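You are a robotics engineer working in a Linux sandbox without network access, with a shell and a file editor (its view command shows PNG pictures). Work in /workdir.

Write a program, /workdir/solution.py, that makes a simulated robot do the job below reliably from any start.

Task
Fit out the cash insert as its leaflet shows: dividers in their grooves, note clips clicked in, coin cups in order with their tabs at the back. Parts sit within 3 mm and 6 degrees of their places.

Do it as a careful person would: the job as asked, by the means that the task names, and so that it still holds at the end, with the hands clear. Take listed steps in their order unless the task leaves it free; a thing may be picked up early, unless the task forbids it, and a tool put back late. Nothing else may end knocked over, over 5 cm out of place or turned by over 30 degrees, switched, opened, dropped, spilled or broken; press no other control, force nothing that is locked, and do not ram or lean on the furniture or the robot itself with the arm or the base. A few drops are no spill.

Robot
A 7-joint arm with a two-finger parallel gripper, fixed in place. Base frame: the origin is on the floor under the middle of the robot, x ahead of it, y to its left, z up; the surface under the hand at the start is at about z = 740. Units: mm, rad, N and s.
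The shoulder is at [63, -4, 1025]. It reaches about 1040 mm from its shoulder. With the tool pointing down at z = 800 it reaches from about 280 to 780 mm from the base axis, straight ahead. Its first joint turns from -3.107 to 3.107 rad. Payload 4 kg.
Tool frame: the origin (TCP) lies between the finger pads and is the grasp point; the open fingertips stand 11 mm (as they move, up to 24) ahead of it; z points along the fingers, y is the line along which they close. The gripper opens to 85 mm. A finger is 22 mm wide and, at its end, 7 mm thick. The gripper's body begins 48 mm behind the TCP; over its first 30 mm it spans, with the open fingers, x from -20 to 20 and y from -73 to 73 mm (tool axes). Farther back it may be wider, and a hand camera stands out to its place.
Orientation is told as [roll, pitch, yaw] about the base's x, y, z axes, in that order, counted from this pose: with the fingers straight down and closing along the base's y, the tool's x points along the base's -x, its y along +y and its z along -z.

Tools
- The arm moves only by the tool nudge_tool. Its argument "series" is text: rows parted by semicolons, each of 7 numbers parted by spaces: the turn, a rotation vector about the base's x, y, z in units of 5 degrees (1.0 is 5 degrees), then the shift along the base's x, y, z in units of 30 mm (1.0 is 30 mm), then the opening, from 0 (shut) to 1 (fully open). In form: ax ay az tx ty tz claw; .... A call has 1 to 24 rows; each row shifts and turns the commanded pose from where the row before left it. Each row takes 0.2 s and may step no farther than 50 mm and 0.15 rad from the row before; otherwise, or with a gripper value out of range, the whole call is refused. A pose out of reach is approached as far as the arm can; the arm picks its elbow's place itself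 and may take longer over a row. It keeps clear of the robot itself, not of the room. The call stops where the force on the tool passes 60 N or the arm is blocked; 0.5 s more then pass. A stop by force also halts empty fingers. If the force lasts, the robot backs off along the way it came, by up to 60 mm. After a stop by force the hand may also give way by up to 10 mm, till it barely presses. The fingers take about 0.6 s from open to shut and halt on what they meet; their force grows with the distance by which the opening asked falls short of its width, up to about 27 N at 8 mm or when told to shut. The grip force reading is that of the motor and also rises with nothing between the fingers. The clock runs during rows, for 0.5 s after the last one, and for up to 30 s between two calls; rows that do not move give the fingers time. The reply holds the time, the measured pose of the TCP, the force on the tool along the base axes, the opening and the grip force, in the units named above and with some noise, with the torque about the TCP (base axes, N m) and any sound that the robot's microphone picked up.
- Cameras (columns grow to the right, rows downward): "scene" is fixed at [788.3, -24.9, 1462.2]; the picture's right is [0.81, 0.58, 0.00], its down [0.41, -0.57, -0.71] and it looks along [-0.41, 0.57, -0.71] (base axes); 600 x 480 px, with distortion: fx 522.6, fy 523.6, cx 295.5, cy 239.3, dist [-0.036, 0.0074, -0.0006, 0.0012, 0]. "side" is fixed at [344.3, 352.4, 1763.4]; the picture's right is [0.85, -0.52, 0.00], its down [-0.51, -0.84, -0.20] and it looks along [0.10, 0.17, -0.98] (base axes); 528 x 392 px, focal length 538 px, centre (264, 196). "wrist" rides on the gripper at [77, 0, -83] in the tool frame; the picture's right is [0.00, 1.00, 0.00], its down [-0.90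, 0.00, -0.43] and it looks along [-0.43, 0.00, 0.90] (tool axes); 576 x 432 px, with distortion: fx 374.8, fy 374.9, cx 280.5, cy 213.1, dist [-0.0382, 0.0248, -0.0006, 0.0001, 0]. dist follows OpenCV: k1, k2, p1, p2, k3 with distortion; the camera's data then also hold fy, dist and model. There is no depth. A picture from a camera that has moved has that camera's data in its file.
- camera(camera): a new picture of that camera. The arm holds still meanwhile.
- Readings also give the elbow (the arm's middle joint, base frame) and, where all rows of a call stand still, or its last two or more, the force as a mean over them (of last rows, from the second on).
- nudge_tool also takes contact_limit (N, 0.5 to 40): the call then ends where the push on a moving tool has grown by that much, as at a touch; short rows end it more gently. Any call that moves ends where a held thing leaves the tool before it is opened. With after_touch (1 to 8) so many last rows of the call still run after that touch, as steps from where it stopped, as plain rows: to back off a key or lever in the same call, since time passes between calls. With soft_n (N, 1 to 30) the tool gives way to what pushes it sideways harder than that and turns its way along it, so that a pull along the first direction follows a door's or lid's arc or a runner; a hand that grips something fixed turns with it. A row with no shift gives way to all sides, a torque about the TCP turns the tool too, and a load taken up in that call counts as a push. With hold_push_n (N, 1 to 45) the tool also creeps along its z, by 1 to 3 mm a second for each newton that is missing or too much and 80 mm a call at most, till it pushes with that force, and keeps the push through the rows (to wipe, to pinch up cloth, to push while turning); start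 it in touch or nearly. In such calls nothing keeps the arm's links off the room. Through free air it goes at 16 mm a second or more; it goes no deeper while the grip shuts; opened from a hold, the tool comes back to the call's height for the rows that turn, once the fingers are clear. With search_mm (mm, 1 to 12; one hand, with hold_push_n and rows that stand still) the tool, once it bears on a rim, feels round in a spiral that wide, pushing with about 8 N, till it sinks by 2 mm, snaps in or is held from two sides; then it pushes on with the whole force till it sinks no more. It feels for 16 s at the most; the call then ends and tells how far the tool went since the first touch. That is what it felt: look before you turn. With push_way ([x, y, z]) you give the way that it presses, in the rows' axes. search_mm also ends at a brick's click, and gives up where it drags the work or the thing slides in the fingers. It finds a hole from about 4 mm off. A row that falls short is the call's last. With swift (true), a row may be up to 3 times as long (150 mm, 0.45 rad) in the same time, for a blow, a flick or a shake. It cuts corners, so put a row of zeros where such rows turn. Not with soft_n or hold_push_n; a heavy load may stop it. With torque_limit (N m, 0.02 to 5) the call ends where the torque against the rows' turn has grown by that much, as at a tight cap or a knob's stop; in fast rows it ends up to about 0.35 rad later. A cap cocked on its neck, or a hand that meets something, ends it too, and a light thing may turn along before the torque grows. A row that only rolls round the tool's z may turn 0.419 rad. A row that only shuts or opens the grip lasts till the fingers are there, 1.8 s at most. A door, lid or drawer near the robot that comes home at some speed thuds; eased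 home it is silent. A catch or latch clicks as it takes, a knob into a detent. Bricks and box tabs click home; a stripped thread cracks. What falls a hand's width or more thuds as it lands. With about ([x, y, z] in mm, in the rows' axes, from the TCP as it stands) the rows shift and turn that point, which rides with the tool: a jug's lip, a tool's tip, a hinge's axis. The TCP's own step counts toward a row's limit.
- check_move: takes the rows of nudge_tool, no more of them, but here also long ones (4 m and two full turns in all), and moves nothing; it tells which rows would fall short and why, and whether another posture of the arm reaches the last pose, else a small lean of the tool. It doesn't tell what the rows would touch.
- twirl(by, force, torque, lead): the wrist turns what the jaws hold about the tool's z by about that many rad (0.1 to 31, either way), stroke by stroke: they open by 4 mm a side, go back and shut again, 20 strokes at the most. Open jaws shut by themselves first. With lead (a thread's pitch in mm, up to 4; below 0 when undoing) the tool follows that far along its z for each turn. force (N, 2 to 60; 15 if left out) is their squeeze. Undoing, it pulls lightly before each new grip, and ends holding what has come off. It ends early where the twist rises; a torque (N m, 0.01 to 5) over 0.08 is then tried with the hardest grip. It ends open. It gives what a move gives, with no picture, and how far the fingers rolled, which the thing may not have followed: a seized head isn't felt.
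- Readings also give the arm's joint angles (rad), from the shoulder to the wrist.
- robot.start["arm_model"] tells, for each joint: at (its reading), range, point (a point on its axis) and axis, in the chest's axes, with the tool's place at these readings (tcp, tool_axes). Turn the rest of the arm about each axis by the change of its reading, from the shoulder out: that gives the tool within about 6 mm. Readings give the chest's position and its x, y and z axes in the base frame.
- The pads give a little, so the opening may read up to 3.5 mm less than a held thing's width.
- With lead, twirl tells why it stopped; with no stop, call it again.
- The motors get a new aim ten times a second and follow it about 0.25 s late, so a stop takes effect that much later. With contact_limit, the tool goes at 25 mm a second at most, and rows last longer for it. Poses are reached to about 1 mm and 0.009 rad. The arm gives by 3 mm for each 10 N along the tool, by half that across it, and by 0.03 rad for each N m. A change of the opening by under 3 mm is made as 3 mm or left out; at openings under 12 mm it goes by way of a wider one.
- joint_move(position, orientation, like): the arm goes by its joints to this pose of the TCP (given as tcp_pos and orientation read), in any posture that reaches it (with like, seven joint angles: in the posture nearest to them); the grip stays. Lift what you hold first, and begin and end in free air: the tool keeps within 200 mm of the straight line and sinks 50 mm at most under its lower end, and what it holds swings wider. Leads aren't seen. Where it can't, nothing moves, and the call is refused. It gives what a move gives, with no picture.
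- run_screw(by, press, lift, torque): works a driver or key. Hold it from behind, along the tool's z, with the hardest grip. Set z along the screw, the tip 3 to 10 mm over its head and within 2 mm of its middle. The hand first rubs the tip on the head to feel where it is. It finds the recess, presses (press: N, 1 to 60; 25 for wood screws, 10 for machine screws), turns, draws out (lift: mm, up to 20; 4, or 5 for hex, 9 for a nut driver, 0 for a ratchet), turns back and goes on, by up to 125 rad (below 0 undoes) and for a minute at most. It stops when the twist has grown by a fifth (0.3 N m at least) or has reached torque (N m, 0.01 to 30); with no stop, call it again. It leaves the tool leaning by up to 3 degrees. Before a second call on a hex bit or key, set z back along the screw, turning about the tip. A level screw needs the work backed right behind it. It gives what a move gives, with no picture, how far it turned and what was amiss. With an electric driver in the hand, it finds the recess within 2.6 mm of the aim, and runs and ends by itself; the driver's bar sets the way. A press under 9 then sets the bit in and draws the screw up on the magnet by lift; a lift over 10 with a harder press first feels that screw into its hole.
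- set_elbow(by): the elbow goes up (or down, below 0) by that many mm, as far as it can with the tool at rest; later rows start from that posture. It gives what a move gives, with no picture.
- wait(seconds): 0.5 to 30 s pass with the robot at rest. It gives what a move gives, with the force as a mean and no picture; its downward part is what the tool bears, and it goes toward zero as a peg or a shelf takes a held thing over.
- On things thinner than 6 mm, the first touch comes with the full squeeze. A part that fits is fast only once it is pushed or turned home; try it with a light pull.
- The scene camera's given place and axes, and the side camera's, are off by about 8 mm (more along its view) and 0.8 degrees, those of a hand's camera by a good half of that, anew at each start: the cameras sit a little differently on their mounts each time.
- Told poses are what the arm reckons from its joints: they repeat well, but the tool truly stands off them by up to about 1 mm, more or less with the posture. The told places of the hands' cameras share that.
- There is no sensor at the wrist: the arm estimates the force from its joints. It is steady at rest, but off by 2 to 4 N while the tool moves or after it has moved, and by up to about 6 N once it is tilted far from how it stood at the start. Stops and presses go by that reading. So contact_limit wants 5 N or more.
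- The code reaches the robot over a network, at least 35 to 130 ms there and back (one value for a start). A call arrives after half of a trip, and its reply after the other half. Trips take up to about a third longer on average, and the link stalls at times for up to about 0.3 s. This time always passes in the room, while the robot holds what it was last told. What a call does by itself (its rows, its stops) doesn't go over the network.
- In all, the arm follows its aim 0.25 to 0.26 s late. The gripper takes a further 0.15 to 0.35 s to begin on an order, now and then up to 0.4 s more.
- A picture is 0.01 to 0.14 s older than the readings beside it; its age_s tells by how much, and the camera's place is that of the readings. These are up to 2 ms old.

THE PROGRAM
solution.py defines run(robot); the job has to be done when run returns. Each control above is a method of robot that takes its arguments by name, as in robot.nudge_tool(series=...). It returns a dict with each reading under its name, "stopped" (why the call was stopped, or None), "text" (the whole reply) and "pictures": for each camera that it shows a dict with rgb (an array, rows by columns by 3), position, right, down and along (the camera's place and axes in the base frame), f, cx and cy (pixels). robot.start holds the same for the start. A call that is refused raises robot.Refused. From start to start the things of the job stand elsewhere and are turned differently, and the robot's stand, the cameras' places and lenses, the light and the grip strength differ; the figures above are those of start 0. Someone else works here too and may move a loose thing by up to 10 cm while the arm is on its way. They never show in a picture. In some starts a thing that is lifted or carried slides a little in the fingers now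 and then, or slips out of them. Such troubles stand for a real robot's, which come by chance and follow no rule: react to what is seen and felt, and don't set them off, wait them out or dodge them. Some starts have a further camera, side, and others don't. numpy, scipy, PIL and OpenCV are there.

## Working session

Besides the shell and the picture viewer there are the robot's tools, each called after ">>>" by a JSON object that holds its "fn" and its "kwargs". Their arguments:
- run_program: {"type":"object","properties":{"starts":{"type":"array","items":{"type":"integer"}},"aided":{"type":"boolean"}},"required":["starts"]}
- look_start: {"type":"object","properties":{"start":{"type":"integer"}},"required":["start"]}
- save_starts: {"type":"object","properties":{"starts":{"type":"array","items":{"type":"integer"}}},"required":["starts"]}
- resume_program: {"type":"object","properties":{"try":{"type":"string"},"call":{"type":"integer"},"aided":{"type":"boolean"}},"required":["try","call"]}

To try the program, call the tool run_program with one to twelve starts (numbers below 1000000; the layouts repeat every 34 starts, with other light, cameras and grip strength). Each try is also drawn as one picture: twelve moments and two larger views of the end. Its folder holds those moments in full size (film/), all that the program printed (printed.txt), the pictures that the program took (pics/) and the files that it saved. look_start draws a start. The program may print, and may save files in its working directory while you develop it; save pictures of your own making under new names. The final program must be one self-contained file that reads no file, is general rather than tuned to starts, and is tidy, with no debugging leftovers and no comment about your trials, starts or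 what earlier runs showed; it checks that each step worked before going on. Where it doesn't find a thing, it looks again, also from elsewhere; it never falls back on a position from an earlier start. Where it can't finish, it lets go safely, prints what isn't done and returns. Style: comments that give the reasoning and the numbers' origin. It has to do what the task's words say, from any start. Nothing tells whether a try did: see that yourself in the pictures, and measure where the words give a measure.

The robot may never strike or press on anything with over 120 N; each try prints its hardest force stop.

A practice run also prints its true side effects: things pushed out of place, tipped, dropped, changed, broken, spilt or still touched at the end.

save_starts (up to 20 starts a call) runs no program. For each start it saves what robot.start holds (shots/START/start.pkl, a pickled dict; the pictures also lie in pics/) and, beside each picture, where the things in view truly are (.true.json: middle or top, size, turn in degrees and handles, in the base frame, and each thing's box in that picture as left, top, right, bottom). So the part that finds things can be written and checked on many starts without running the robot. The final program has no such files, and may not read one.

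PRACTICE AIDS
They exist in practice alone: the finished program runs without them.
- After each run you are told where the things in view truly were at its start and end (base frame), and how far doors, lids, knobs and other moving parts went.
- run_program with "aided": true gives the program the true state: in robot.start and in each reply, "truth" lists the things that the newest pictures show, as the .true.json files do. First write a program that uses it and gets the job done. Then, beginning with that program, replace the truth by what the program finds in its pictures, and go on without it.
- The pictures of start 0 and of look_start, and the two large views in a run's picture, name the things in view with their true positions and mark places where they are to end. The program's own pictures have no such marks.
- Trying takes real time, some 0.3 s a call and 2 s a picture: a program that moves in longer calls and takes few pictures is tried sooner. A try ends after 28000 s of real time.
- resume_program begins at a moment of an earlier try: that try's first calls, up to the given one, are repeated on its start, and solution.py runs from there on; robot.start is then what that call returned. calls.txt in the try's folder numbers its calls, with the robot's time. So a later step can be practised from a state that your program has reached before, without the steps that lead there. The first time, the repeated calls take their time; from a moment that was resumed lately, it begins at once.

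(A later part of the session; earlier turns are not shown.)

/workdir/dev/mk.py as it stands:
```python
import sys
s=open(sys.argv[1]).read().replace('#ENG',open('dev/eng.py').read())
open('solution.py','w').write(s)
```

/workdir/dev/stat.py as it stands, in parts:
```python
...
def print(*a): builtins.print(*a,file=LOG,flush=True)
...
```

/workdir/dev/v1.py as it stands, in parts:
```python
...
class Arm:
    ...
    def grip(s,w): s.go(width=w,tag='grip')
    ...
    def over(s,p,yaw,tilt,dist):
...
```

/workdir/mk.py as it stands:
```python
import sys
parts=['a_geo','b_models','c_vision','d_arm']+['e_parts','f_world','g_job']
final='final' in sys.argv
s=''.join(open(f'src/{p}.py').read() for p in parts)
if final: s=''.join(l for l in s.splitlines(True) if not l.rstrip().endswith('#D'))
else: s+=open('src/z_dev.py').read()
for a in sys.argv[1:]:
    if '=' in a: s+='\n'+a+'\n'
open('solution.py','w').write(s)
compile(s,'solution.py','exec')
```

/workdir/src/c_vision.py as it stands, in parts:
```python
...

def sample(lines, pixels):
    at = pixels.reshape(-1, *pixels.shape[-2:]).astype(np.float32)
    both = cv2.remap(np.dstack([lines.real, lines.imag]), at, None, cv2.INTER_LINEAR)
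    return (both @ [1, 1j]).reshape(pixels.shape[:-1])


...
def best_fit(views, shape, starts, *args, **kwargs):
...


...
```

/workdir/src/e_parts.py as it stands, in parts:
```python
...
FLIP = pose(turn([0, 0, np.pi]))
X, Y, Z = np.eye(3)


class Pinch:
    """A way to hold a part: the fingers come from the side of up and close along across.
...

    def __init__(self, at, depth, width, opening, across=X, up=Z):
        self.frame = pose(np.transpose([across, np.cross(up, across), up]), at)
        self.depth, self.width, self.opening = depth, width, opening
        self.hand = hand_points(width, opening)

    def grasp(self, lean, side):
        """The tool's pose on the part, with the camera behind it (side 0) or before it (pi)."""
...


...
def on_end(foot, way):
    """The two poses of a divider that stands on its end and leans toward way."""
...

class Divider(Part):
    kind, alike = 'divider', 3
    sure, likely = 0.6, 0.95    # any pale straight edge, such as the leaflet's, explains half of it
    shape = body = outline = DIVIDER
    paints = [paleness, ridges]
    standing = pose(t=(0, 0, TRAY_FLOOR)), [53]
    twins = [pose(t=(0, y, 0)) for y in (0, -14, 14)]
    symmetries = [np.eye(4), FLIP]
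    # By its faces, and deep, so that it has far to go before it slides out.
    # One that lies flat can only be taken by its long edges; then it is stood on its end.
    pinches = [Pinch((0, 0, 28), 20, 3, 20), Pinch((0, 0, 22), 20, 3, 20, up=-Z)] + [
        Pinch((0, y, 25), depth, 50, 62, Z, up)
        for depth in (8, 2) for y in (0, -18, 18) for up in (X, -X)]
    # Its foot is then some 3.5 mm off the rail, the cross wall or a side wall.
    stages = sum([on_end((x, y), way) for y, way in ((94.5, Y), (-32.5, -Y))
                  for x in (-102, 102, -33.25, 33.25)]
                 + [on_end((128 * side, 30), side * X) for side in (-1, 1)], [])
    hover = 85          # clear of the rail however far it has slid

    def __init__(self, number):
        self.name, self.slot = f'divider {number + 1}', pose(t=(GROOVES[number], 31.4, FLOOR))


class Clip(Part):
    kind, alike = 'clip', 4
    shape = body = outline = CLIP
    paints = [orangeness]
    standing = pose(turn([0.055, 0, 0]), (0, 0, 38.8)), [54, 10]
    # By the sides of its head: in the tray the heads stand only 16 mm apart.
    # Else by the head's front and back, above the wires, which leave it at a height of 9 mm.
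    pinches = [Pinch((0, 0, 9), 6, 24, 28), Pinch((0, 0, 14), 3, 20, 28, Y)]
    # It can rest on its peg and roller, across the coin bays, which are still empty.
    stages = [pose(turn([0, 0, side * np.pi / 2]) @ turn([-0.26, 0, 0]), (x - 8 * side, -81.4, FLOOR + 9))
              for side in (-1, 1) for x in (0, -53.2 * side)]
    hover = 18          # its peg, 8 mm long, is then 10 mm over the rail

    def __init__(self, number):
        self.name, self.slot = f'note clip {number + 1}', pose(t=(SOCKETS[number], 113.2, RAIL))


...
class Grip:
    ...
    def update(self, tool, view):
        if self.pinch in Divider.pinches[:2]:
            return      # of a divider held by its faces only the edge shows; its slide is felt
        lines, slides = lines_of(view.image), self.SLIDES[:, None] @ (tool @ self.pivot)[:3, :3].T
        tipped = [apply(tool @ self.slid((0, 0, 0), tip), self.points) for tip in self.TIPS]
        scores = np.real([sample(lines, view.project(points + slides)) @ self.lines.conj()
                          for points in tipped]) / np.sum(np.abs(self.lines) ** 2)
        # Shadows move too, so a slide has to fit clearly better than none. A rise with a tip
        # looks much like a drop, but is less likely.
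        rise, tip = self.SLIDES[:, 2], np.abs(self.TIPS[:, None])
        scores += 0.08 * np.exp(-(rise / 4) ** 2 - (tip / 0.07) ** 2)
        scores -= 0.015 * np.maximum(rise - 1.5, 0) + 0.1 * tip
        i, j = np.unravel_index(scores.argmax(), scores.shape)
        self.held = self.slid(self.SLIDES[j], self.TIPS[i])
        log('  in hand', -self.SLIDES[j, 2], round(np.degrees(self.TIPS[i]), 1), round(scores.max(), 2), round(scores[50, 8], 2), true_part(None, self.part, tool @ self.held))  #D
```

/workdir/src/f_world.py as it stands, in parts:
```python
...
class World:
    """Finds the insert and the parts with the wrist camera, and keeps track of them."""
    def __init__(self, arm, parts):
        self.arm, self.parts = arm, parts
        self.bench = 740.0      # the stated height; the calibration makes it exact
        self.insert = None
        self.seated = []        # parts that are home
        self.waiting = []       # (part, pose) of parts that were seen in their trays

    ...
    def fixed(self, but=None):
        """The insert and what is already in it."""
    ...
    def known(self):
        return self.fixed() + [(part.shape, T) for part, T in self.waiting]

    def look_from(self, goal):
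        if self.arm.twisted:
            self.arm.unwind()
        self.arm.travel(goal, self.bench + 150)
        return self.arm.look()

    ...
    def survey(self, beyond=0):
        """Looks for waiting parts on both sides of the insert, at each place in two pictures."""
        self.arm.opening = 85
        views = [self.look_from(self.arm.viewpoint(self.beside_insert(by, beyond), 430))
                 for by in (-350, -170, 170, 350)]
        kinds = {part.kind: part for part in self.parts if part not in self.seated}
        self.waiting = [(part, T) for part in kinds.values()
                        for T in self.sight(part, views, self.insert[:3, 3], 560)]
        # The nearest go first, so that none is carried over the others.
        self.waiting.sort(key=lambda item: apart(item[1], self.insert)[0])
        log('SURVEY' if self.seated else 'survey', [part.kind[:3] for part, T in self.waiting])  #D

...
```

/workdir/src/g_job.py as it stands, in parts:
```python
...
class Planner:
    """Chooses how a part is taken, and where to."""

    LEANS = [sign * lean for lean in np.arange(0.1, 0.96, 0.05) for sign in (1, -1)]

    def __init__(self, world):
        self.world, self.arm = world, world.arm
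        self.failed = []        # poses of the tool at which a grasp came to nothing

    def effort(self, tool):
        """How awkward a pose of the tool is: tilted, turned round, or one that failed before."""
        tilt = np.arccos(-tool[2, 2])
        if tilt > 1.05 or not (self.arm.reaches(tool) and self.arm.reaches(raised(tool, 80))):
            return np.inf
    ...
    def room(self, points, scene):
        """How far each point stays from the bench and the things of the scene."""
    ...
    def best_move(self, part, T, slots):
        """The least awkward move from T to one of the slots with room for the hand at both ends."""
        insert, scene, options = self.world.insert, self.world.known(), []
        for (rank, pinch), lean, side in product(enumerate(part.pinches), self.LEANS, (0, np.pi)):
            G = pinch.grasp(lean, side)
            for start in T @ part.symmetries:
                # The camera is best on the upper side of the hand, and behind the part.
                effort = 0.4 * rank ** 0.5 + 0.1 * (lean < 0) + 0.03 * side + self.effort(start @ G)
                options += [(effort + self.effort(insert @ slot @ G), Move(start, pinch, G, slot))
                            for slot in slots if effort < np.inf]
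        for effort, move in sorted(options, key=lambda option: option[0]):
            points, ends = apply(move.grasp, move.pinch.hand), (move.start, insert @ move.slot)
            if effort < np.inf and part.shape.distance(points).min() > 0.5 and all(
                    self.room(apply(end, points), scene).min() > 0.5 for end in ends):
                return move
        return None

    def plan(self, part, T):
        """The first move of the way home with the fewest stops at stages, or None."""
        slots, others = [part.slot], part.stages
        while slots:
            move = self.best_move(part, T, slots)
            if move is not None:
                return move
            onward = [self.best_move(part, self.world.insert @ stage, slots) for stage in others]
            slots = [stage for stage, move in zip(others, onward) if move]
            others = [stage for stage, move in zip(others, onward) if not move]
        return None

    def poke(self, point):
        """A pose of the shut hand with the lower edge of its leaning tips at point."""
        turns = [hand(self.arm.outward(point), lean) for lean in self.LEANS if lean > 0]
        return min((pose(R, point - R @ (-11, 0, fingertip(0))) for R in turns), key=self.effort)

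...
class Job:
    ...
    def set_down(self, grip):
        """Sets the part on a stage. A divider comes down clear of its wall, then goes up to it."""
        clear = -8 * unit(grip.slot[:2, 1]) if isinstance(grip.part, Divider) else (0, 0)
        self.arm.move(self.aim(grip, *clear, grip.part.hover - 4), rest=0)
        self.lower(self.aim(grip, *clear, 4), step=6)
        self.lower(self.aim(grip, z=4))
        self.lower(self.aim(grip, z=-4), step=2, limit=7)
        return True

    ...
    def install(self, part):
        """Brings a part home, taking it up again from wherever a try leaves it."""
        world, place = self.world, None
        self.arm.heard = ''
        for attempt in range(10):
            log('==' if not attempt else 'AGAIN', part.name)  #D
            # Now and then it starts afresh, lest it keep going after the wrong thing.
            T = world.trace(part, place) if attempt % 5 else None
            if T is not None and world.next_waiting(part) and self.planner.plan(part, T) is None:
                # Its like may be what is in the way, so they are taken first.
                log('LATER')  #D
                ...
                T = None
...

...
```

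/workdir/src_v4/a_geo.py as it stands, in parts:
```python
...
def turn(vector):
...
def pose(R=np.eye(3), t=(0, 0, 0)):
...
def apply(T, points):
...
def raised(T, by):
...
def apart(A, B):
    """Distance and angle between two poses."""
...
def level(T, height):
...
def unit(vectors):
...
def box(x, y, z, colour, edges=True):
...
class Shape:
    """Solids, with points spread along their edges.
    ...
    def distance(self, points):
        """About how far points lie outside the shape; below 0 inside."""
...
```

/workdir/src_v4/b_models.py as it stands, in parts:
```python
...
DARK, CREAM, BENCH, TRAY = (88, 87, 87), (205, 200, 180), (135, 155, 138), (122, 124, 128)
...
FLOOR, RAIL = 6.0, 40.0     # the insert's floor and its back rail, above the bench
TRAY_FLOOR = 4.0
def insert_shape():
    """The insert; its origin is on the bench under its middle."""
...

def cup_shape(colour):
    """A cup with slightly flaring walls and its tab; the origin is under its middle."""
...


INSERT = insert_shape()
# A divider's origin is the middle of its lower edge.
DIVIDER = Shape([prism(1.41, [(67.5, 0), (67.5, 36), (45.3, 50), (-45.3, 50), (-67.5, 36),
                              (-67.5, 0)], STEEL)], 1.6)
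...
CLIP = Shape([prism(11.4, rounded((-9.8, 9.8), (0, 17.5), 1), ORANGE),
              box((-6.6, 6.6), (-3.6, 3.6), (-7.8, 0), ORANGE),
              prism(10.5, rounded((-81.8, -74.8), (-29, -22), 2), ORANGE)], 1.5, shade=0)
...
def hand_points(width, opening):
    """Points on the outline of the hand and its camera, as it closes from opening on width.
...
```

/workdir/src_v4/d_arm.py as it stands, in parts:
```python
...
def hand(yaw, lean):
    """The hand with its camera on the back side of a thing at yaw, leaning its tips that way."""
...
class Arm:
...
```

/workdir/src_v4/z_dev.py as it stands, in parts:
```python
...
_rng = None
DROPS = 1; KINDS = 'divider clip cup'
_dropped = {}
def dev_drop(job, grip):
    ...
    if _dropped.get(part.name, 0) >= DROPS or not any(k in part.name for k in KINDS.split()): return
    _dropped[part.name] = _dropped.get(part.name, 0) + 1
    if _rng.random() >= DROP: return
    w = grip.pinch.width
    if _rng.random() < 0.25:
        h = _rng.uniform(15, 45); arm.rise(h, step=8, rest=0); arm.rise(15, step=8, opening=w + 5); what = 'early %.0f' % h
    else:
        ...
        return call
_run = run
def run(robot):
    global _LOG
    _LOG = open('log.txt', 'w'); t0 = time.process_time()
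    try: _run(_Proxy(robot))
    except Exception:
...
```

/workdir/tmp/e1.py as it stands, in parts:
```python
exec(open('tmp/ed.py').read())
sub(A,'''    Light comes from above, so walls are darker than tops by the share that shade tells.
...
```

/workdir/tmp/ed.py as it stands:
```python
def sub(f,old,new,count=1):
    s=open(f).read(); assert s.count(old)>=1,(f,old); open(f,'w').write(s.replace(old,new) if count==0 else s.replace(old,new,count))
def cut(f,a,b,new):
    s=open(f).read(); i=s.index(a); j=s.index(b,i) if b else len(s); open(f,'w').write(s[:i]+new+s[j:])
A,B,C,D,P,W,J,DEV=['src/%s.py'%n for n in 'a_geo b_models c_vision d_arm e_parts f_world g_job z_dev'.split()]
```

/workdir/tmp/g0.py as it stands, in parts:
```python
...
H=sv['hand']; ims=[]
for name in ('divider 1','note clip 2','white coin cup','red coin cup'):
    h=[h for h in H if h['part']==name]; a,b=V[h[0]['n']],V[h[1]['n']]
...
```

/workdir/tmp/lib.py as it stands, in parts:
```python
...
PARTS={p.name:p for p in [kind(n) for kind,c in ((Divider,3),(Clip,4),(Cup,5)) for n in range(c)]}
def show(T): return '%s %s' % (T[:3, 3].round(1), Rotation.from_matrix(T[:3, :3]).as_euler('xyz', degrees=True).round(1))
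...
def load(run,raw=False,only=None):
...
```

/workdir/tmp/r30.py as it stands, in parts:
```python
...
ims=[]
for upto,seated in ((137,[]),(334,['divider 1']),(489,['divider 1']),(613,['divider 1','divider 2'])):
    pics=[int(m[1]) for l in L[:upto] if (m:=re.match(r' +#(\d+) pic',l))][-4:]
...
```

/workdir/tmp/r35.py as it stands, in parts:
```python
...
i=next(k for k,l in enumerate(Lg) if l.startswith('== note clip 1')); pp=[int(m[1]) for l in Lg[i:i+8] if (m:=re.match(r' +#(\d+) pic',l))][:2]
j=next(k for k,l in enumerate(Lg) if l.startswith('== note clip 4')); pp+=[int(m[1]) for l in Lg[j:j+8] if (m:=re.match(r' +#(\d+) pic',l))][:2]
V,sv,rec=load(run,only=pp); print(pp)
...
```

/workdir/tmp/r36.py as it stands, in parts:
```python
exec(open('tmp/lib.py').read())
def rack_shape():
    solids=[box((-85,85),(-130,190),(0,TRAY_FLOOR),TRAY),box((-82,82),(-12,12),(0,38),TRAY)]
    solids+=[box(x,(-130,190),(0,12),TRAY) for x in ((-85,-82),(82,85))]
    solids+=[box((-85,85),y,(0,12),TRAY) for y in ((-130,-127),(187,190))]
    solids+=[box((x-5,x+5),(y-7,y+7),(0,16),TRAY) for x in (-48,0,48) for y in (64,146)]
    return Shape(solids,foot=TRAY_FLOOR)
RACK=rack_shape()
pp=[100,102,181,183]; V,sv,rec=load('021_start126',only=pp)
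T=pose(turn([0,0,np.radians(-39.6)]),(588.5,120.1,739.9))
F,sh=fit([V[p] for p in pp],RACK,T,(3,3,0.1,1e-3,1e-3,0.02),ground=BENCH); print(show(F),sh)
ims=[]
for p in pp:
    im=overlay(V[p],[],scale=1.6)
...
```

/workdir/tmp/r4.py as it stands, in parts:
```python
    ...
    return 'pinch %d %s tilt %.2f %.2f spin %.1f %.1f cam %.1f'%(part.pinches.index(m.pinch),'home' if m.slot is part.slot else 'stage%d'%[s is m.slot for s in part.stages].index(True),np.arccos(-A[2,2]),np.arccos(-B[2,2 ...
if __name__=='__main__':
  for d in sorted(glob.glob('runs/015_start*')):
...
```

View /workdir/tmp/a.png

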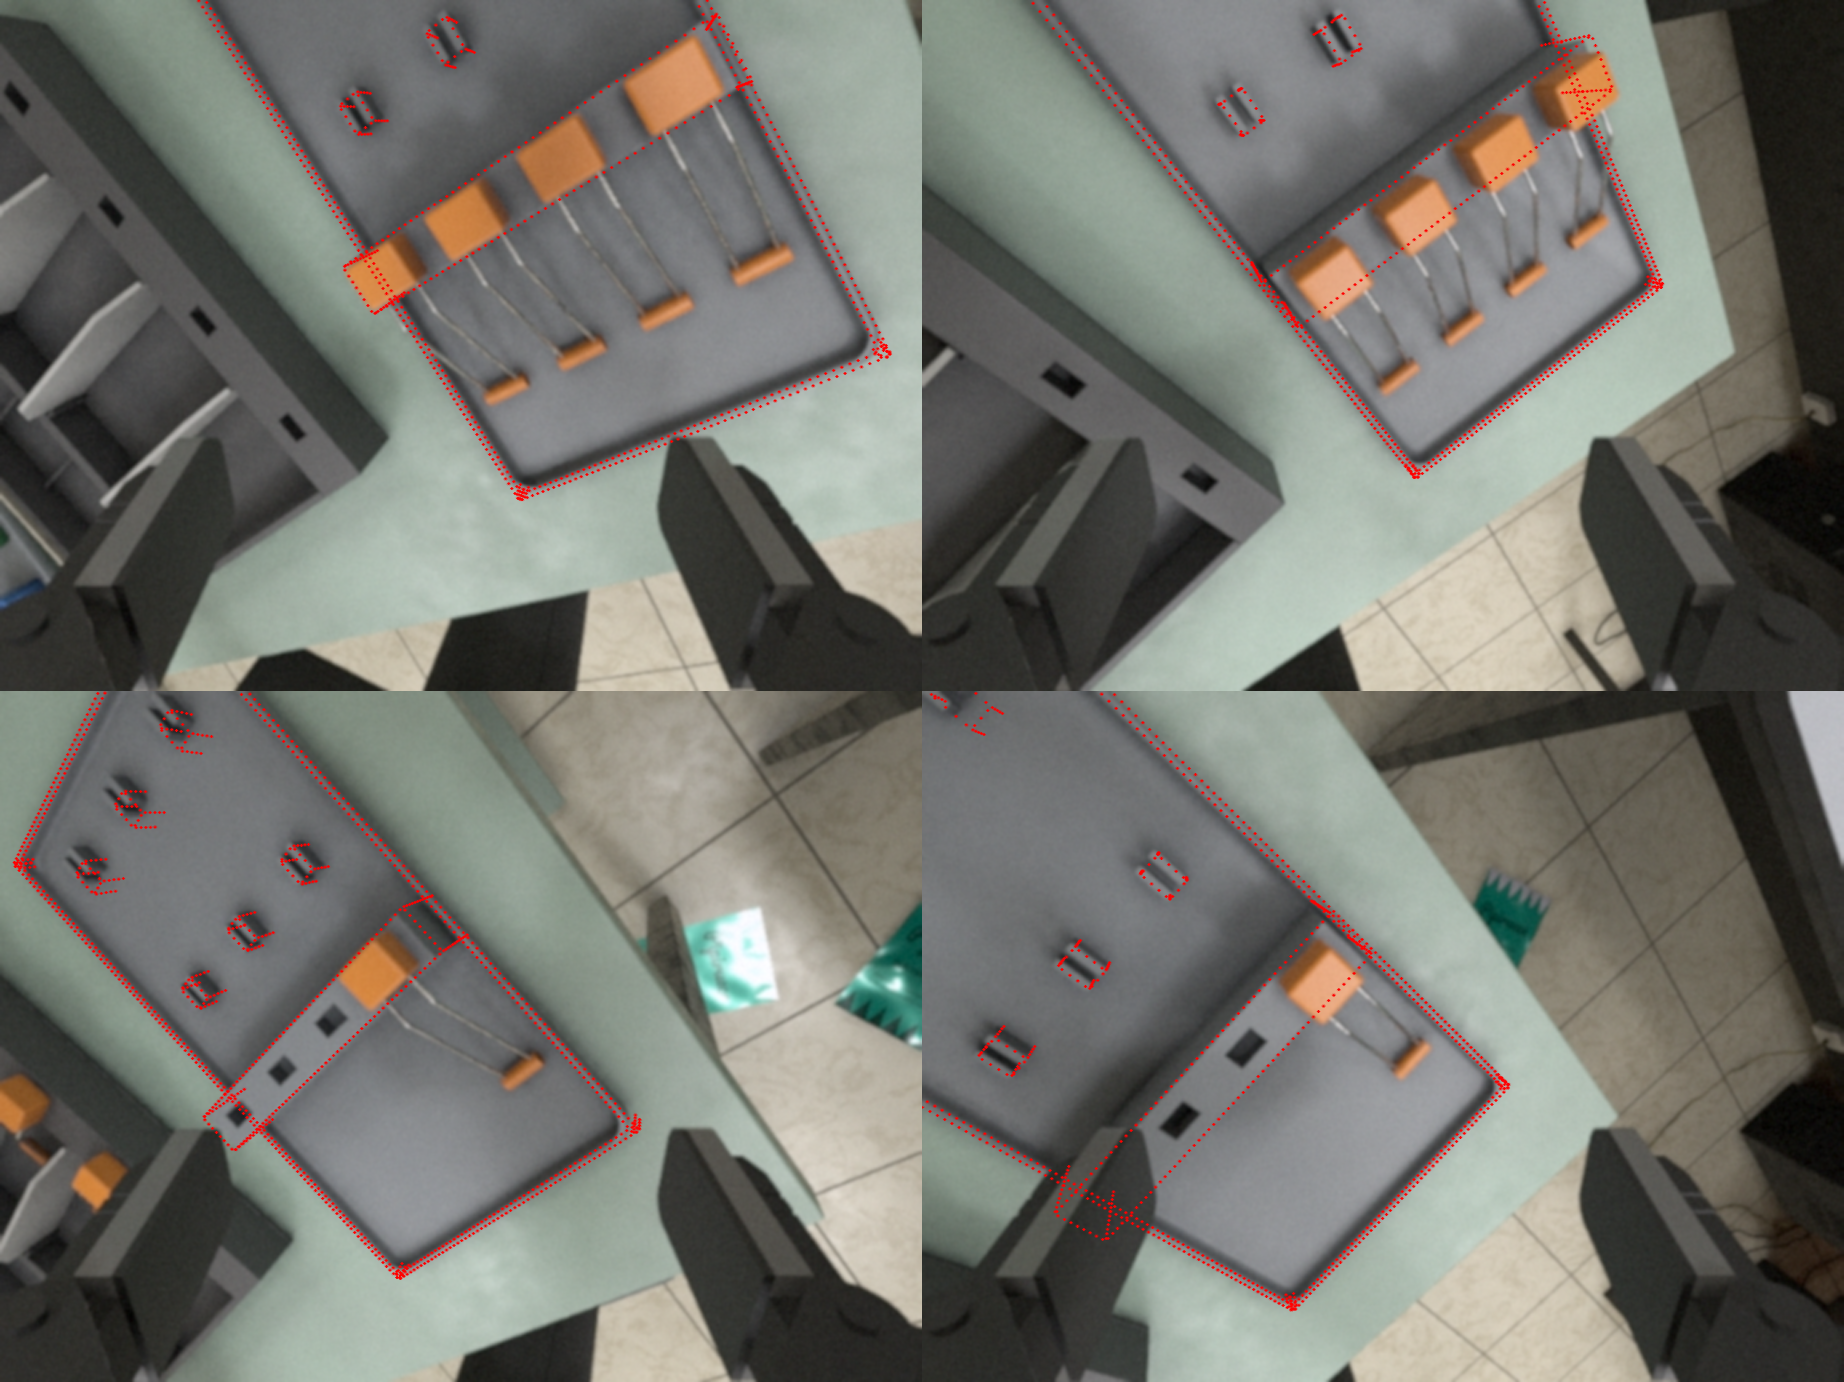

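```bash
cd /workdir && python3 - <<'E'
exec(open('tmp/ed.py').read())
sub(B,'''def cup_shape(colour):''','''def rack_shape():
    """The tray of the dividers and clips; its origin is on the bench under the clips' shelf."""
    solids = [box((-85, 85), (-130, 190), (0, TRAY_FLOOR), TRAY),
              box((-80, 80), (-12, 12), (0, 38), TRAY)]
    solids += [box(x, (-130, 190), (0, 12), TRAY) for x in ((-85, -82), (82, 85))]
    solids += [box((-85, 85), y, (0, 12), TRAY) for y in ((-130, -127), (187, 190))]
    solids += [box((x - 4, x + 4), (y - 7, y + 7), (0, 16), TRAY)
               for x in (-48, 0, 48) for y in (65, 150)]
    return Shape(solids, foot=TRAY_FLOOR)


def cup_shape(colour):''')
sub(B,"INSERT = insert_shape()\n","INSERT, RACK = insert_shape(), rack_shape()\n")
sub(W,"        self.seated = []        # parts","        self.rack = []          # (shape, pose) of the clips' tray, if it has been seen\n        self.seated = []        # parts")
sub(W,"return self.fixed() + [(part.shape, T) for part, T in self.waiting]","return self.fixed() + self.rack + [(part.shape, T) for part, T in self.waiting]")
sub(W,"        log('SURVEY' if","""        # The tray only matters as a thing in the hand's way. Its clips stand 40 mm apart.
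        clips = [level(T, self.bench) for part, T in self.waiting if isinstance(part, Clip)]
        starts = [T @ pose(t=(x, 0, 0)) for T in clips[:1] for x in (-60, -20, 20, 60)]
        T, share = best_fit(views, RACK, starts, (3, 3, 0.1, 1e-3, 1e-3, 0.02), self.fixed(), BENCH)
        log('  rack', round(share, 2), clips and show(T))  #D
        if share > 0.4:
            self.rack = [(RACK, T)]
        log('SURVEY' if""")
cut(P,"    # By the sides of its head: in the tray","    hover = 18",'''    # By the sides of its head: in the tray the heads stand only 16 mm apart. Else by the head's
    # front and back, above the wires; from below; or, lying on its side, by its top and its peg.
    pinches = [Pinch((0, 0, 9), 6, 24, 28), Pinch((0, 0, 14), 3, 20, 28, Y),
               Pinch((0, 0, 8), 4, 24, 30, up=-Z)] + [
        Pinch((0, 0, 4.8), 3, 25.5, 33, Z, up) for up in (X, -X)]
    # Across the coin bays, which are still empty, it can rest on its peg and roller, or on its
    # side. One that is upside down is let go there a third of a turn from upright, and rolls over.
    stages = [pose(turn([0, 0, side * np.pi / 2]) @ turn([0, roll, 0]) @ turn([-0.26, 0, 0]),
                   (-8 * side, -81.4, FLOOR + height))
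              for roll, height in ((0, 9), (1.57, 13), (-1.57, 13), (2.15, 32), (-2.15, 32))
              for side in (-1, 1)]
''')
E
cat > tmp/r37.py <<'E'
# how often a fallen clip has a plan
exec(open('tmp/lib.py').read())
def log(*a): pass
st=pickle.load(open('shots/0/start.pkl','rb'))
class R: start=st
def setup(ins,rack,nclips):
    arm=Arm(R); w=World(arm,list(PARTS.values())); w.insert=ins; w.rack=[(RACK,rack)]
    w.seated=[PARTS[f'divider {k}'] for k in (1,2,3)]+[PARTS[f'note clip {k+1}'] for k in range(nclips)]
    w.waiting=[(PARTS['note clip 4'],rack@pose(t=(x,0,0))@Clip.standing[0]) for x in (-60,-20,20,60)[nclips+1:]]
    return w,Planner(w)
CONF=[(pose(turn([0,0,-0.77]),(402,460,740)),pose(turn([0,0,-0.72]),(567,249,740))),(pose(turn([0,0,-2.14]),(405,334,740)),pose(turn([0,0,-0.69]),(588,120,740)))]
RESTS={'up':turn([-0.26,0,0]),'down':turn([np.pi-0.45,0,0]),'left':turn([0,np.pi/2,0]),'right':turn([0,-np.pi/2,0])}
wires=np.array([(x,y,np.interp(y,(-78,-28,-10),(-25.5,5,8))) for x in (-8,8) for y in range(-78,-9,3)])
if __name__=='__main__':
  rng=np.random.default_rng(int(sys.argv[1])); ins,rack=CONF[int(sys.argv[1])%2]
  w,pl=setup(ins,rack,1); part=PARTS['note clip 2']
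  t0=time.time()
  for k,s in enumerate(part.stages):
    m=pl.plan(part,ins@s); print('stage',k,None if m is None else (part.pinches.index(m.pinch),'home' if m.slot is part.slot else next(i for i,x in enumerate(part.stages) if x is m.slot)),round(time.time()-t0,1),flush=True)
  for where,F,box_,fl in (('insert',ins,((-130,130),(-35,98)),6),('rack',rack,((-80,80),(-125,60)),4),('bench',rack,((-150,-90),(-100,100)),0)):
    for name,Rr in RESTS.items():
        res=[]
        for n in range(6):
            for _ in range(3000):
                T=pose(turn([0,0,rng.uniform(0,6.3)])@Rr,apply(F,(rng.uniform(*box_[0]),rng.uniform(*box_[1]),0)))
                T=raised(T,740+fl+0.05-apply(T,CLIP.corners)[:,2].min())
                if pl.room(apply(T,np.vstack([CLIP.points,wires])),w.known()).min()>0: break
            else: continue
            m=pl.plan(part,T); res.append('-' if m is None else f"{part.pinches.index(m.pinch)}{'h' if m.slot is part.slot else 's'}")
        print(where,name,*res,round(time.time()-t0),flush=True)
E
ulimit -v 3000000; (timeout 550 python3 tmp/r37.py 0 > tmp/o0.txt 2>&1 & timeout 550 python3 tmp/r37.py 1 > tmp/o1.txt 2>&1; wait); cat tmp/o0.txt tmp/o1.txt
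```

```text
stage 0 (0, 'home') 0.0
stage 1 (0, 'home') 0.0
stage 2 None 0.3
stage 3 None 0.7
stage 4 None 1.0
stage 5 None 1.3
stage 6 None 1.6
stage 7 None 1.9
stage 8 None 2.2
stage 9 None 2.5
insert up 1s - - 0h - - 4
insert down - - - - - - 6
insert left - - - - - - 8
insert right - - - - - - 10
rack up 0h 0h 0h 0h 0h 0h 10
rack down - - - - - - 12
rack left - - - - - - 14
rack right - 1h 1h - - - 15
bench up 1h 0h 0h 0h 1h 0h 16
bench down - - - - - - 18
bench left - - - - - - 20
bench right - - - - - - 22
stage 0 (0, 'home') 0.0
stage 1 (0, 'home') 0.0
stage 2 None 0.4
stage 3 None 0.9
stage 4 None 1.3
stage 5 None 1.7
stage 6 None 2.1
stage 7 None 2.5
stage 8 None 2.8
stage 9 None 3.2
insert up 1h 1h 1h 1h 0h - 4
insert down - - - - - - 6
insert left - - - - - - 9
insert right - - - - - - 11
rack up 0h 1h 0h 0h 0h 0h 11
rack down - - - - - - 14
rack left - - - - - - 16
rack right - - - - - - 19
bench up 1h 0h 0h 0h 0h 0h 19
bench down - - - - - - 21
bench left - - - - - - 24
bench right - - - 1s - - 26
```

```bash
cd /workdir && cat > tmp/r38.py <<'E'
import sys; __name__='x'
exec(open('tmp/r37.py').read())
ins,rack=CONF[0]; w,pl=setup(ins,rack,1); part=PARTS['note clip 2']
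def why(T,pinch,slot):
    for lean in pl.LEANS:
      for side in (0,np.pi):
        G=pinch.grasp(lean,side); e=[pl.effort(T@G),pl.effort(ins@slot@G)]
        if max(e)==np.inf: continue
        P=apply(G,pinch.hand); r=[pl.room(apply(F,P),w.known()) for F in (T,ins@slot)]
        print('  lean %.2f side %d'%(lean,side),'part %.1f'%part.shape.distance(P).min(),*['room %.1f at %s'%(x.min(),pinch.hand[x.argmin()].round()) for x in r])
for k in (2,4):
    print(k,show(part.stages[k])); why(ins@part.stages[k],part.pinches[1],part.slot)
E
timeout 100 python3 tmp/r38.py
```

```text
2 [  8.  -81.4  19. ] [-14.9  90.  -90. ]
4 [  8.  -81.4  19. ] [-14.9 -90.  -90. ]
  lean 0.95 side 0 part 2.2 room -3.5 at [ 11. -12.   6.] room 12.5 at [-16. -35. -13.]
  lean -0.95 side 3 part 2.2 room -3.5 at [-11.  12.   6.] room -1.5 at [ 97.  -6. -75.]
```

```bash
cd /workdir && python3 - <<'E'
exec(open('tmp/ed.py').read())
cut(P,"    # Across the coin bays, which are still empty, it can","    hover = 18",'''    # Its stages are on its tray, between the holders that the dividers have left. There it can
    # rest on its peg and roller, or on its side. One that is upside down is let go a third of
    # a turn from upright, and rolls onto its side.
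    stages = [pose(turn([0, 0, k * np.pi / 2]) @ turn([0, roll, 0]) @ turn([-0.26, 0, 0]),
                   (*place, TRAY_FLOOR + height))
              for k, place in enumerate([(24, 107), (-35, 107), (24, 97), (35, 107)])
              for roll, height in ((0, 9), (1.57, 12), (-1.57, 12), (2.15, 26), (-2.15, 26))]
''')
sub(W,'''    def look_from(self, goal):''','''    def stages(self, part):
        """Where a part can be put down to be taken anew, in the insert's frame."""
        if isinstance(part, Clip):
            return [inv(self.insert) @ T @ stage for _, T in self.rack for stage in part.stages]
        return part.stages

    def look_from(self, goal):''')
sub(J,"slots, others = [part.slot], part.stages","slots, others = [part.slot], self.world.stages(part)")
sub('tmp/r37.py',"enumerate(part.stages):\n    m=","enumerate(w.stages(part)):\n    m=")
sub('tmp/r37.py',"next(i for i,x in enumerate(part.stages) if x is m.slot)","next(i for i,x in enumerate(w.stages(part)) if np.allclose(x,m.slot))")
E
ulimit -v 3000000; (timeout 550 python3 tmp/r37.py 0 > tmp/o0.txt 2>&1 & timeout 550 python3 tmp/r37.py 1 > tmp/o1.txt 2>&1; wait); paste tmp/o0.txt tmp/o1.txt | column -t -s$'\t'
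```

```text
bash: column: command not found
```

```bash
cd /workdir && paste tmp/o0.txt tmp/o1.txt
```

```text
stage 0 (0, 'home') 0.0	stage 0 (0, 'home') 0.0
stage 1 (4, 16) 0.5	stage 1 (4, 16) 0.6
stage 2 (1, 'home') 0.6	stage 2 (1, 'home') 0.6
stage 3 (4, 16) 1.1	stage 3 (4, 16) 1.1
stage 4 (3, 2) 1.4	stage 4 (3, 2) 1.4
stage 5 (0, 'home') 1.4	stage 5 (0, 'home') 1.4
stage 6 (4, 16) 1.9	stage 6 (4, 16) 2.0
stage 7 (1, 'home') 1.9	stage 7 (1, 'home') 2.0
stage 8 (4, 13) 2.6	stage 8 (4, 6) 2.7
stage 9 (3, 7) 2.9	stage 9 (3, 7) 3.0
stage 10 (0, 'home') 2.9	stage 10 (0, 'home') 3.0
stage 11 (4, 16) 3.5	stage 11 (4, 16) 3.6
stage 12 (3, 7) 3.8	stage 12 (3, 7) 3.9
stage 13 (4, 16) 4.3	stage 13 (4, 16) 4.5
stage 14 (3, 7) 4.6	stage 14 (3, 7) 4.8
stage 15 (0, 'home') 4.6	stage 15 (0, 'home') 4.8
stage 16 (1, 5) 4.9	stage 16 (1, 5) 5.1
stage 17 (3, 2) 5.1	stage 17 (3, 2) 5.3
stage 18 (4, 16) 5.6	stage 18 (4, 16) 5.9
stage 19 None 6.4	stage 19 None 6.7
insert up 1s - - 0h - - 10	insert up 1h 1h 1h 1h 0h - 8
insert down - - - - 2s - 15	insert down - - - 2s - - 13
insert left - 4s - - - - 20	insert left - - - - - - 19
insert right - - - - - - 26	insert right - - - - 3s 3s 24
rack up 0h 0h 0h 0h 0h 0h 26	rack up 0h 1h 0h 0h 0h 0h 24
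rack down 2s 2s - 2s - 2s 30	rack down 2s - - 2s - - 29
rack left - 4s 4s 4s 4s 4s 33	rack left 4s - 4s - 4s - 34
rack right 3s 1h 1h 3s 3s 3s 35	rack right 3s 3s 3s 3s - 3s 36
bench up 1h 0h 0h 0h 1h 0h 35	bench up 1h 0h 0h 0h 0h 0h 36
bench down 2s 2s - - - - 39	bench down 2s - 2s - 2s 2s 40
bench left - - - - - - 45	bench left 4s - 4s 4s - 4s 45
bench right 3s - - - 3s - 49	bench right 3s 3s - 1s 3s 3s 48
```

```bash
cd /workdir && cat > tmp/r39.py <<'E'
import sys; __name__='x'
exec(open('tmp/r37.py').read())
Clip.pinches=[Pinch((0,0,9),6,24,28),Pinch((0,0,14),3,20,28,Y),Pinch((0,0,13),2,24,28),Pinch((0,0,6),2,24,28,up=-Z)]+[Pinch((4*s,0,4.8),2,25.5,30,Z,s*X) for s in (1,-1)]
if sys.argv[2]=='r': Clip.pinches+=[Pinch((0,-78.3,-25.5),2,21,27,up=s*Z) for s in (1,-1)]+[Pinch((5*s,-78.3,-25.5),2,7,14,np.array([0,-0.3,0.954]),s*X) for s in (1,-1)]
__name__='__main__'
exec(open('tmp/r37.py').read().split("if __name__=='__main__':")[1].replace('\n  ','\n').replace('enumerate(w.stages(part)):\n','enumerate([]):\n').replace('range(6)','range(10)'))
E
ulimit -v 3000000; (timeout 550 python3 tmp/r39.py 0 n > tmp/o0.txt 2>&1 & timeout 550 python3 tmp/r39.py 0 r > tmp/o1.txt 2>&1; wait); paste tmp/o0.txt tmp/o1.txt
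```

```text
insert up 1s - - 0h 2h - - 1h 0h - 6	insert up 1s - - 0h 2h - - 1h 0h - 9
insert down 3s - - 3s - - - - - - 14	insert down 3s - - 3s - - - - - - 23
insert left - 5s - - - 5s - - 5s - 23	insert left 9s 5s - 9s 9s 5s - 9s 9s - 36
insert right - - 4s 4s 4s - - - - - 31	insert right 8s 8s 4s 8s 4s 8s - 8s 8s 8s 44
rack up 0h 0h 0h 0h 0h 0s 0h 0h 0h 0h 32	rack up 0h 0h 0h 0h 0h 0s 0h 0h 0h 0h 44
rack down - 3s 3s - 3s 3s 3s - 3s 3s 40	rack down 7s 3s 3s - 3s 3s 3s 7s 3s 3s 55
rack left - - 5s - 5s - 5s 5s 5s 5s 48	rack left 9s 9s 5s 9s 5s 9s 9s 5s 5s 5s 66
rack right - 4s - 4s 4s 4s 4s 4s 4s 4s 53	rack right - 4s - 4s 4s 4s 4s 4s 4s 4s 74
bench up 1h 1h 0h 1s 1s 1s 1h 1h 1h 1h 54	bench up 1h 1h 0h 1s 1s 1s 1h 1h 1h 1h 77
bench down 3s - 3s - - 3s - - 3s - 62	bench down 3s - 3s 7s 7s 3s - 7s 3s - 89
bench left 5s 5s - - - - 5s 5s - - 72	bench left 5s 9s 9s - 9s - 5s 5s 9s 9s 101
bench right - - 4s 4s 4s - - - 4s 4s 79	bench right 8s - 4s 8s 4s - - 8s 4s 4s 111
```

```bash
cd /workdir && cat > tmp/r39.py <<'E'
import sys; __name__='x'
exec(open('tmp/r37.py').read())
Clip.pinches=[Pinch((0,0,9),6,24,28),Pinch((0,0,14),3,20,28,Y),Pinch((0,0,-4.5),2,7.2,14,Y,-Z)]+[Pinch((5*s,-78.3,-25.5),2,7,14,unit(np.array([0,-0.3,0.954])),s*X) for s in (1,-1)]
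if sys.argv[2]=='r': Clip.pinches+=[Pinch((4*s,0,4.8),2,25.5,30,Z,s*X) for s in (1,-1)]+[Pinch((0,0,6),2,24,28,up=-Z),Pinch((0,0,13),2,24,28),Pinch((0,-78.3,-25.5),2,21,27,up=Z)]
__name__='__main__'
exec(open('tmp/r37.py').read().split("if __name__=='__main__':")[1].replace('\n  ','\n').replace('enumerate(w.stages(part)):\n','enumerate([]):\n').replace('range(6)','range(14)'))
E
ulimit -v 3000000; (timeout 550 python3 tmp/r39.py 0 n > tmp/o0.txt 2>&1 & timeout 550 python3 tmp/r39.py 0 r > tmp/o1.txt 2>&1; wait); paste tmp/o0.txt tmp/o1.txt
```

```text
insert up 1s - - 0h - - - 1h 0h - - 1h 0s - 9	insert up 1s - - 0h 8h - - 1h 0h - - 1h 0s - 14
insert down - 2s 2s 2s 2s - 2s 2s - 2s - 2s 2s - 19	insert down 7s 2s 2s 2s 2s - 2s 2s - 2s - 2s 2s 7s 31
insert left - 4s - 4s - - - 4s - - 4s 4s - - 32	insert left - 4s 6s 4s - - - 4s - 6s 6s 4s 6s 6s 49
insert right - - 3s - 3s 3s - - 3s - - 3s - - 43	insert right - - 3s - 3s 3s - 5s 3s - 5s 3s 5s - 63
rack up 0h 0h - 0h 0h 0h 0h 0h 0h 1h 0h 0h 0h 0h 44	rack up 0h 0h 9s 0h 0h 0h 0h 0h 0h 1h 0h 0h 0h 0h 64
rack down 2s 2s 2s 2s 2s 2s 2s 2s 2s 2s 2s 2s 2s 2s 53	rack down 7s 2s 2s 2s 2s 2s 2s 2s 2s 2s 2s 7s 2s 2s 78
rack left 4s 1s 4s 4s 4s 4s 4s 4s 4s 4s 2s 4s 4s 4s 61	rack left 4s 1s 4s 4s 4s 4s 4s 4s 4s 4s 6s 4s 4s 4s 92
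rack right 3s 3s 1h 3s 3s 3s 1h 3s 3s 3s 3s 3s - 3s 65	rack right 3s 3s 1h 3s 3s 3s 1h 3s 3s 3s 3s 3s 5s 3s 98
bench up 0h 1h 0h 0h 0h 0h 0h 1h 1h 1h 1h 0h 1h 0h 66	bench up 0h 1h 0h 0h 0h 0h 0h 1h 1h 1h 1h 0h 1h 0h 99
bench down 2s 2s 2s 2s 2s 2s 2s 2s 2s 2s 2s 2s 2s 2s 74	bench down 2s 2s 7s 2s 2s 2s 2s 2s 2s 2s 2s 2s 2s 2s 114
bench left - 4s 4s 4s 4s - 4s - 1s 4s 4s - - 4s 84	bench left 6s 4s 4s 4s 4s - 4s 6s 1s 4s 4s - - 4s 129
bench right - 3s 1h 3s - 3s 3s 3s 3s 3s 3s 3s 3s 3s 89	bench right 5s 3s 1h 3s 5s 3s 3s 3s 3s 3s 3s 3s 3s 3s 136
```

```bash
cd /workdir && python3 - <<'E'
exec(open('tmp/ed.py').read())
cut(P,"    # By the sides of its head: in the tray","    # Its stages are on its tray",'''    # By the sides of its head: in the tray the heads stand only 16 mm apart. Else by the head's
    # front and back, above the wires; upside down by its peg; lying on its side by its roller.
    pinches = [Pinch((0, 0, 9), 6, 24, 28), Pinch((0, 0, 14), 3, 20, 28, Y),
               Pinch((0, 0, -4), 3, 7.2, 14, Y, -Z)] + [
        Pinch((4 * side, -78.3, -25.5), 4, 7, 14, turn([0.3, 0, 0]) @ Z, side * X) for side in (-1, 1)]
''')
cut(P,"    # One that lies flat can only be taken","    hover = 85",'''    # One that lies flat can only be taken by its long edges, with the tips about level.
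    pinches = [Pinch((0, 0, 28), 20, 3, 20), Pinch((0, 0, 22), 20, 3, 20, up=-Z)] + [
        Pinch((0, y, 25), depth, 50, 62, Z, up, most_lean)
        for depth, most_lean in ((8, 1), (2.5, 0.1)) for y in (0, -25, 25) for up in (X, -X)]
    # It is laid across the walls of the coin bays, where the fingers have room beneath it. From
    # there it is stood on its end, some 3.5 mm off the rail, the cross wall or a side wall.
    stages = [pose(turn([0, side * np.pi / 2, 0]), (x - 25 * side, -81.4, 35))
              for side in (-1, 1) for x in (0, -53.2, 53.2)]
    stages += sum([on_end((x, y), way) for y, way in ((94.5, Y), (-32.5, -Y))
                   for x in (-102, 102, -33.25, 33.25)]
                  + [on_end((128 * side, 30), side * X) for side in (-1, 1)], [])
''')
sub(P,"across=X, up=Z):","across=X, up=Z, most_lean=1):")
sub(P,"        self.hand = hand_points(width, opening)\n","        self.hand = hand_points(width, opening)\n        self.leans = [lean for lean in LEANS if abs(lean) <= most_lean]\n")
sub(P,"X, Y, Z = np.eye(3)\n","X, Y, Z = np.eye(3)\nLEANS = [sign * twentieths / 20 for twentieths in range(2, 20) for sign in (1, -1)]\n")
sub(J,'''
    LEANS = [sign * lean for lean in np.arange(0.1, 0.96, 0.05) for sign in (1, -1)]
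''','')
sub(J,"self.LEANS if lean > 0","LEANS if lean > 0")
sub(J,'''        for (rank, pinch), lean, side in product(enumerate(part.pinches), self.LEANS, (0, np.pi)):
            G = pinch.grasp(lean, side)
            for start in T @ part.symmetries:
''','''        for rank, pinch in enumerate(part.pinches):
            for start, lean, side in product(T @ part.symmetries, pinch.leans, (0, np.pi)):
                G = pinch.grasp(lean, side)
''')
sub(J,'''        """Sets the part on a stage. A divider comes down clear of its wall, then goes up to it."""
        clear = -8 * unit(grip.slot[:2, 1]) if isinstance(grip.part, Divider) else (0, 0)
''','''        """Sets the part on a stage. One on its end comes down clear of its wall, then up to it."""
        clear = -8 * unit(grip.slot[:2, 1]) if grip.slot[2, 1] > 0.9 else (0, 0)
''')
sub(C,'''def sample(lines, pixels):
''','''def sample(lines, pixels):
    if not pixels.size:
        return np.zeros(pixels.shape[:-1])
''')
sub(P,"/ np.sum(np.abs(self.lines) ** 2)","/ (np.sum(np.abs(self.lines) ** 2) + 1)")
sub('tmp/r38.py','pl.LEANS','LEANS')
sub(DEV,"if _rng.random() < 0.25:\n        h = _rng.uniform(15, 45)","if _rng.random() < EARLY:\n        h = _rng.uniform(25, 70)")
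sub(DEV,"DROPS = 1;","DROPS = 1; EARLY = 0.25; ONLY = '';")
sub(DEV,"    _dropped[part.name] = _dropped","    if ONLY and part.name[-1] not in ONLY: return\n    _dropped[part.name] = _dropped")
sub(DEV,"_run = run\n","""_run = run
SKIP = ''
_install = Job.install
Job.install = lambda job, part: None if any(k in part.name for k in SKIP.split()) else _install(job, part)
""")
E
cat > tmp/r40.py <<'E'
import sys; __name__='x'
exec(open('tmp/r37.py').read())
rng=np.random.default_rng(int(sys.argv[1])); ins,rack=CONF[int(sys.argv[1])%2]
w,pl=setup(ins,rack,-1); w.seated=w.seated[:1]; part=PARTS['divider 2']; t0=time.time()
w.waiting.append((part,rack@pose(t=(48,107,4))))
def name(m): return '-' if m is None else f"{part.pinches.index(m.pinch)}:{'h' if m.slot is part.slot else next(i for i,x in enumerate(part.stages) if x is m.slot)}"
print('stages',[name(pl.plan(part,ins@s)) for s in part.stages[::2]],time.time()-t0,flush=True)
for where,F,box_,fl in (('insert',ins,((-130,130),(-35,98)),6),('bench',rack,((-150,-90),(-100,100)),0)):
    res=[]
    for n in range(10):
        for _ in range(3000):
            T=pose(turn([0,0,rng.uniform(0,6.3)])@turn([0,np.pi/2,0]),apply(F,(rng.uniform(*box_[0]),rng.uniform(*box_[1]),0)))
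            T=raised(T,740+fl+0.05-apply(T,DIVIDER.corners)[:,2].min())
            if pl.room(apply(T,DIVIDER.points),w.known()).min()>0: break
        else: continue
        res.append(name(pl.plan(part,T)))
    print(where,*res,round(time.time()-t0),flush=True)
E
ulimit -v 3000000; (timeout 550 python3 tmp/r40.py 0 > tmp/o0.txt 2>&1 & timeout 550 python3 tmp/r40.py 1 > tmp/o1.txt 2>&1; wait); cat tmp/o0.txt tmp/o1.txt
```

```text
stages ['2:23', '2:23', '2:23', '0:h', '3:10', '0:h', '3:10', '0:h', '0:h', '0:h', '0:h', '3:10', '0:23'] 7.341047286987305
insert 8:2 8:2 9:5 8:2 9:5 9:5 9:5 10:2 9:5 9:5 30
bench 38
stages ['2:25', '2:25', '2:25', '0:h', '0:h', '0:h', '0:h', '3:24', '0:h', '3:24', '0:h', '3:8', '0:h'] 7.55764365196228
insert - 8:1 11:5 8:2 8:2 8:1 8:1 8:1 8:2 8:1 42
bench - - - - - - - - - - 81
```

```bash
cd /workdir && python3 mk.py DROP=0.7 EARLY=0.4 "KINDS='clip'" "SKIP='cup'" && rm -rf runs/018_start16/log.pkl runs/018_start8/log.pkl runs/018_start3/log.pkl runs/018_start1/log.pkl
```

```text
(no output)
```

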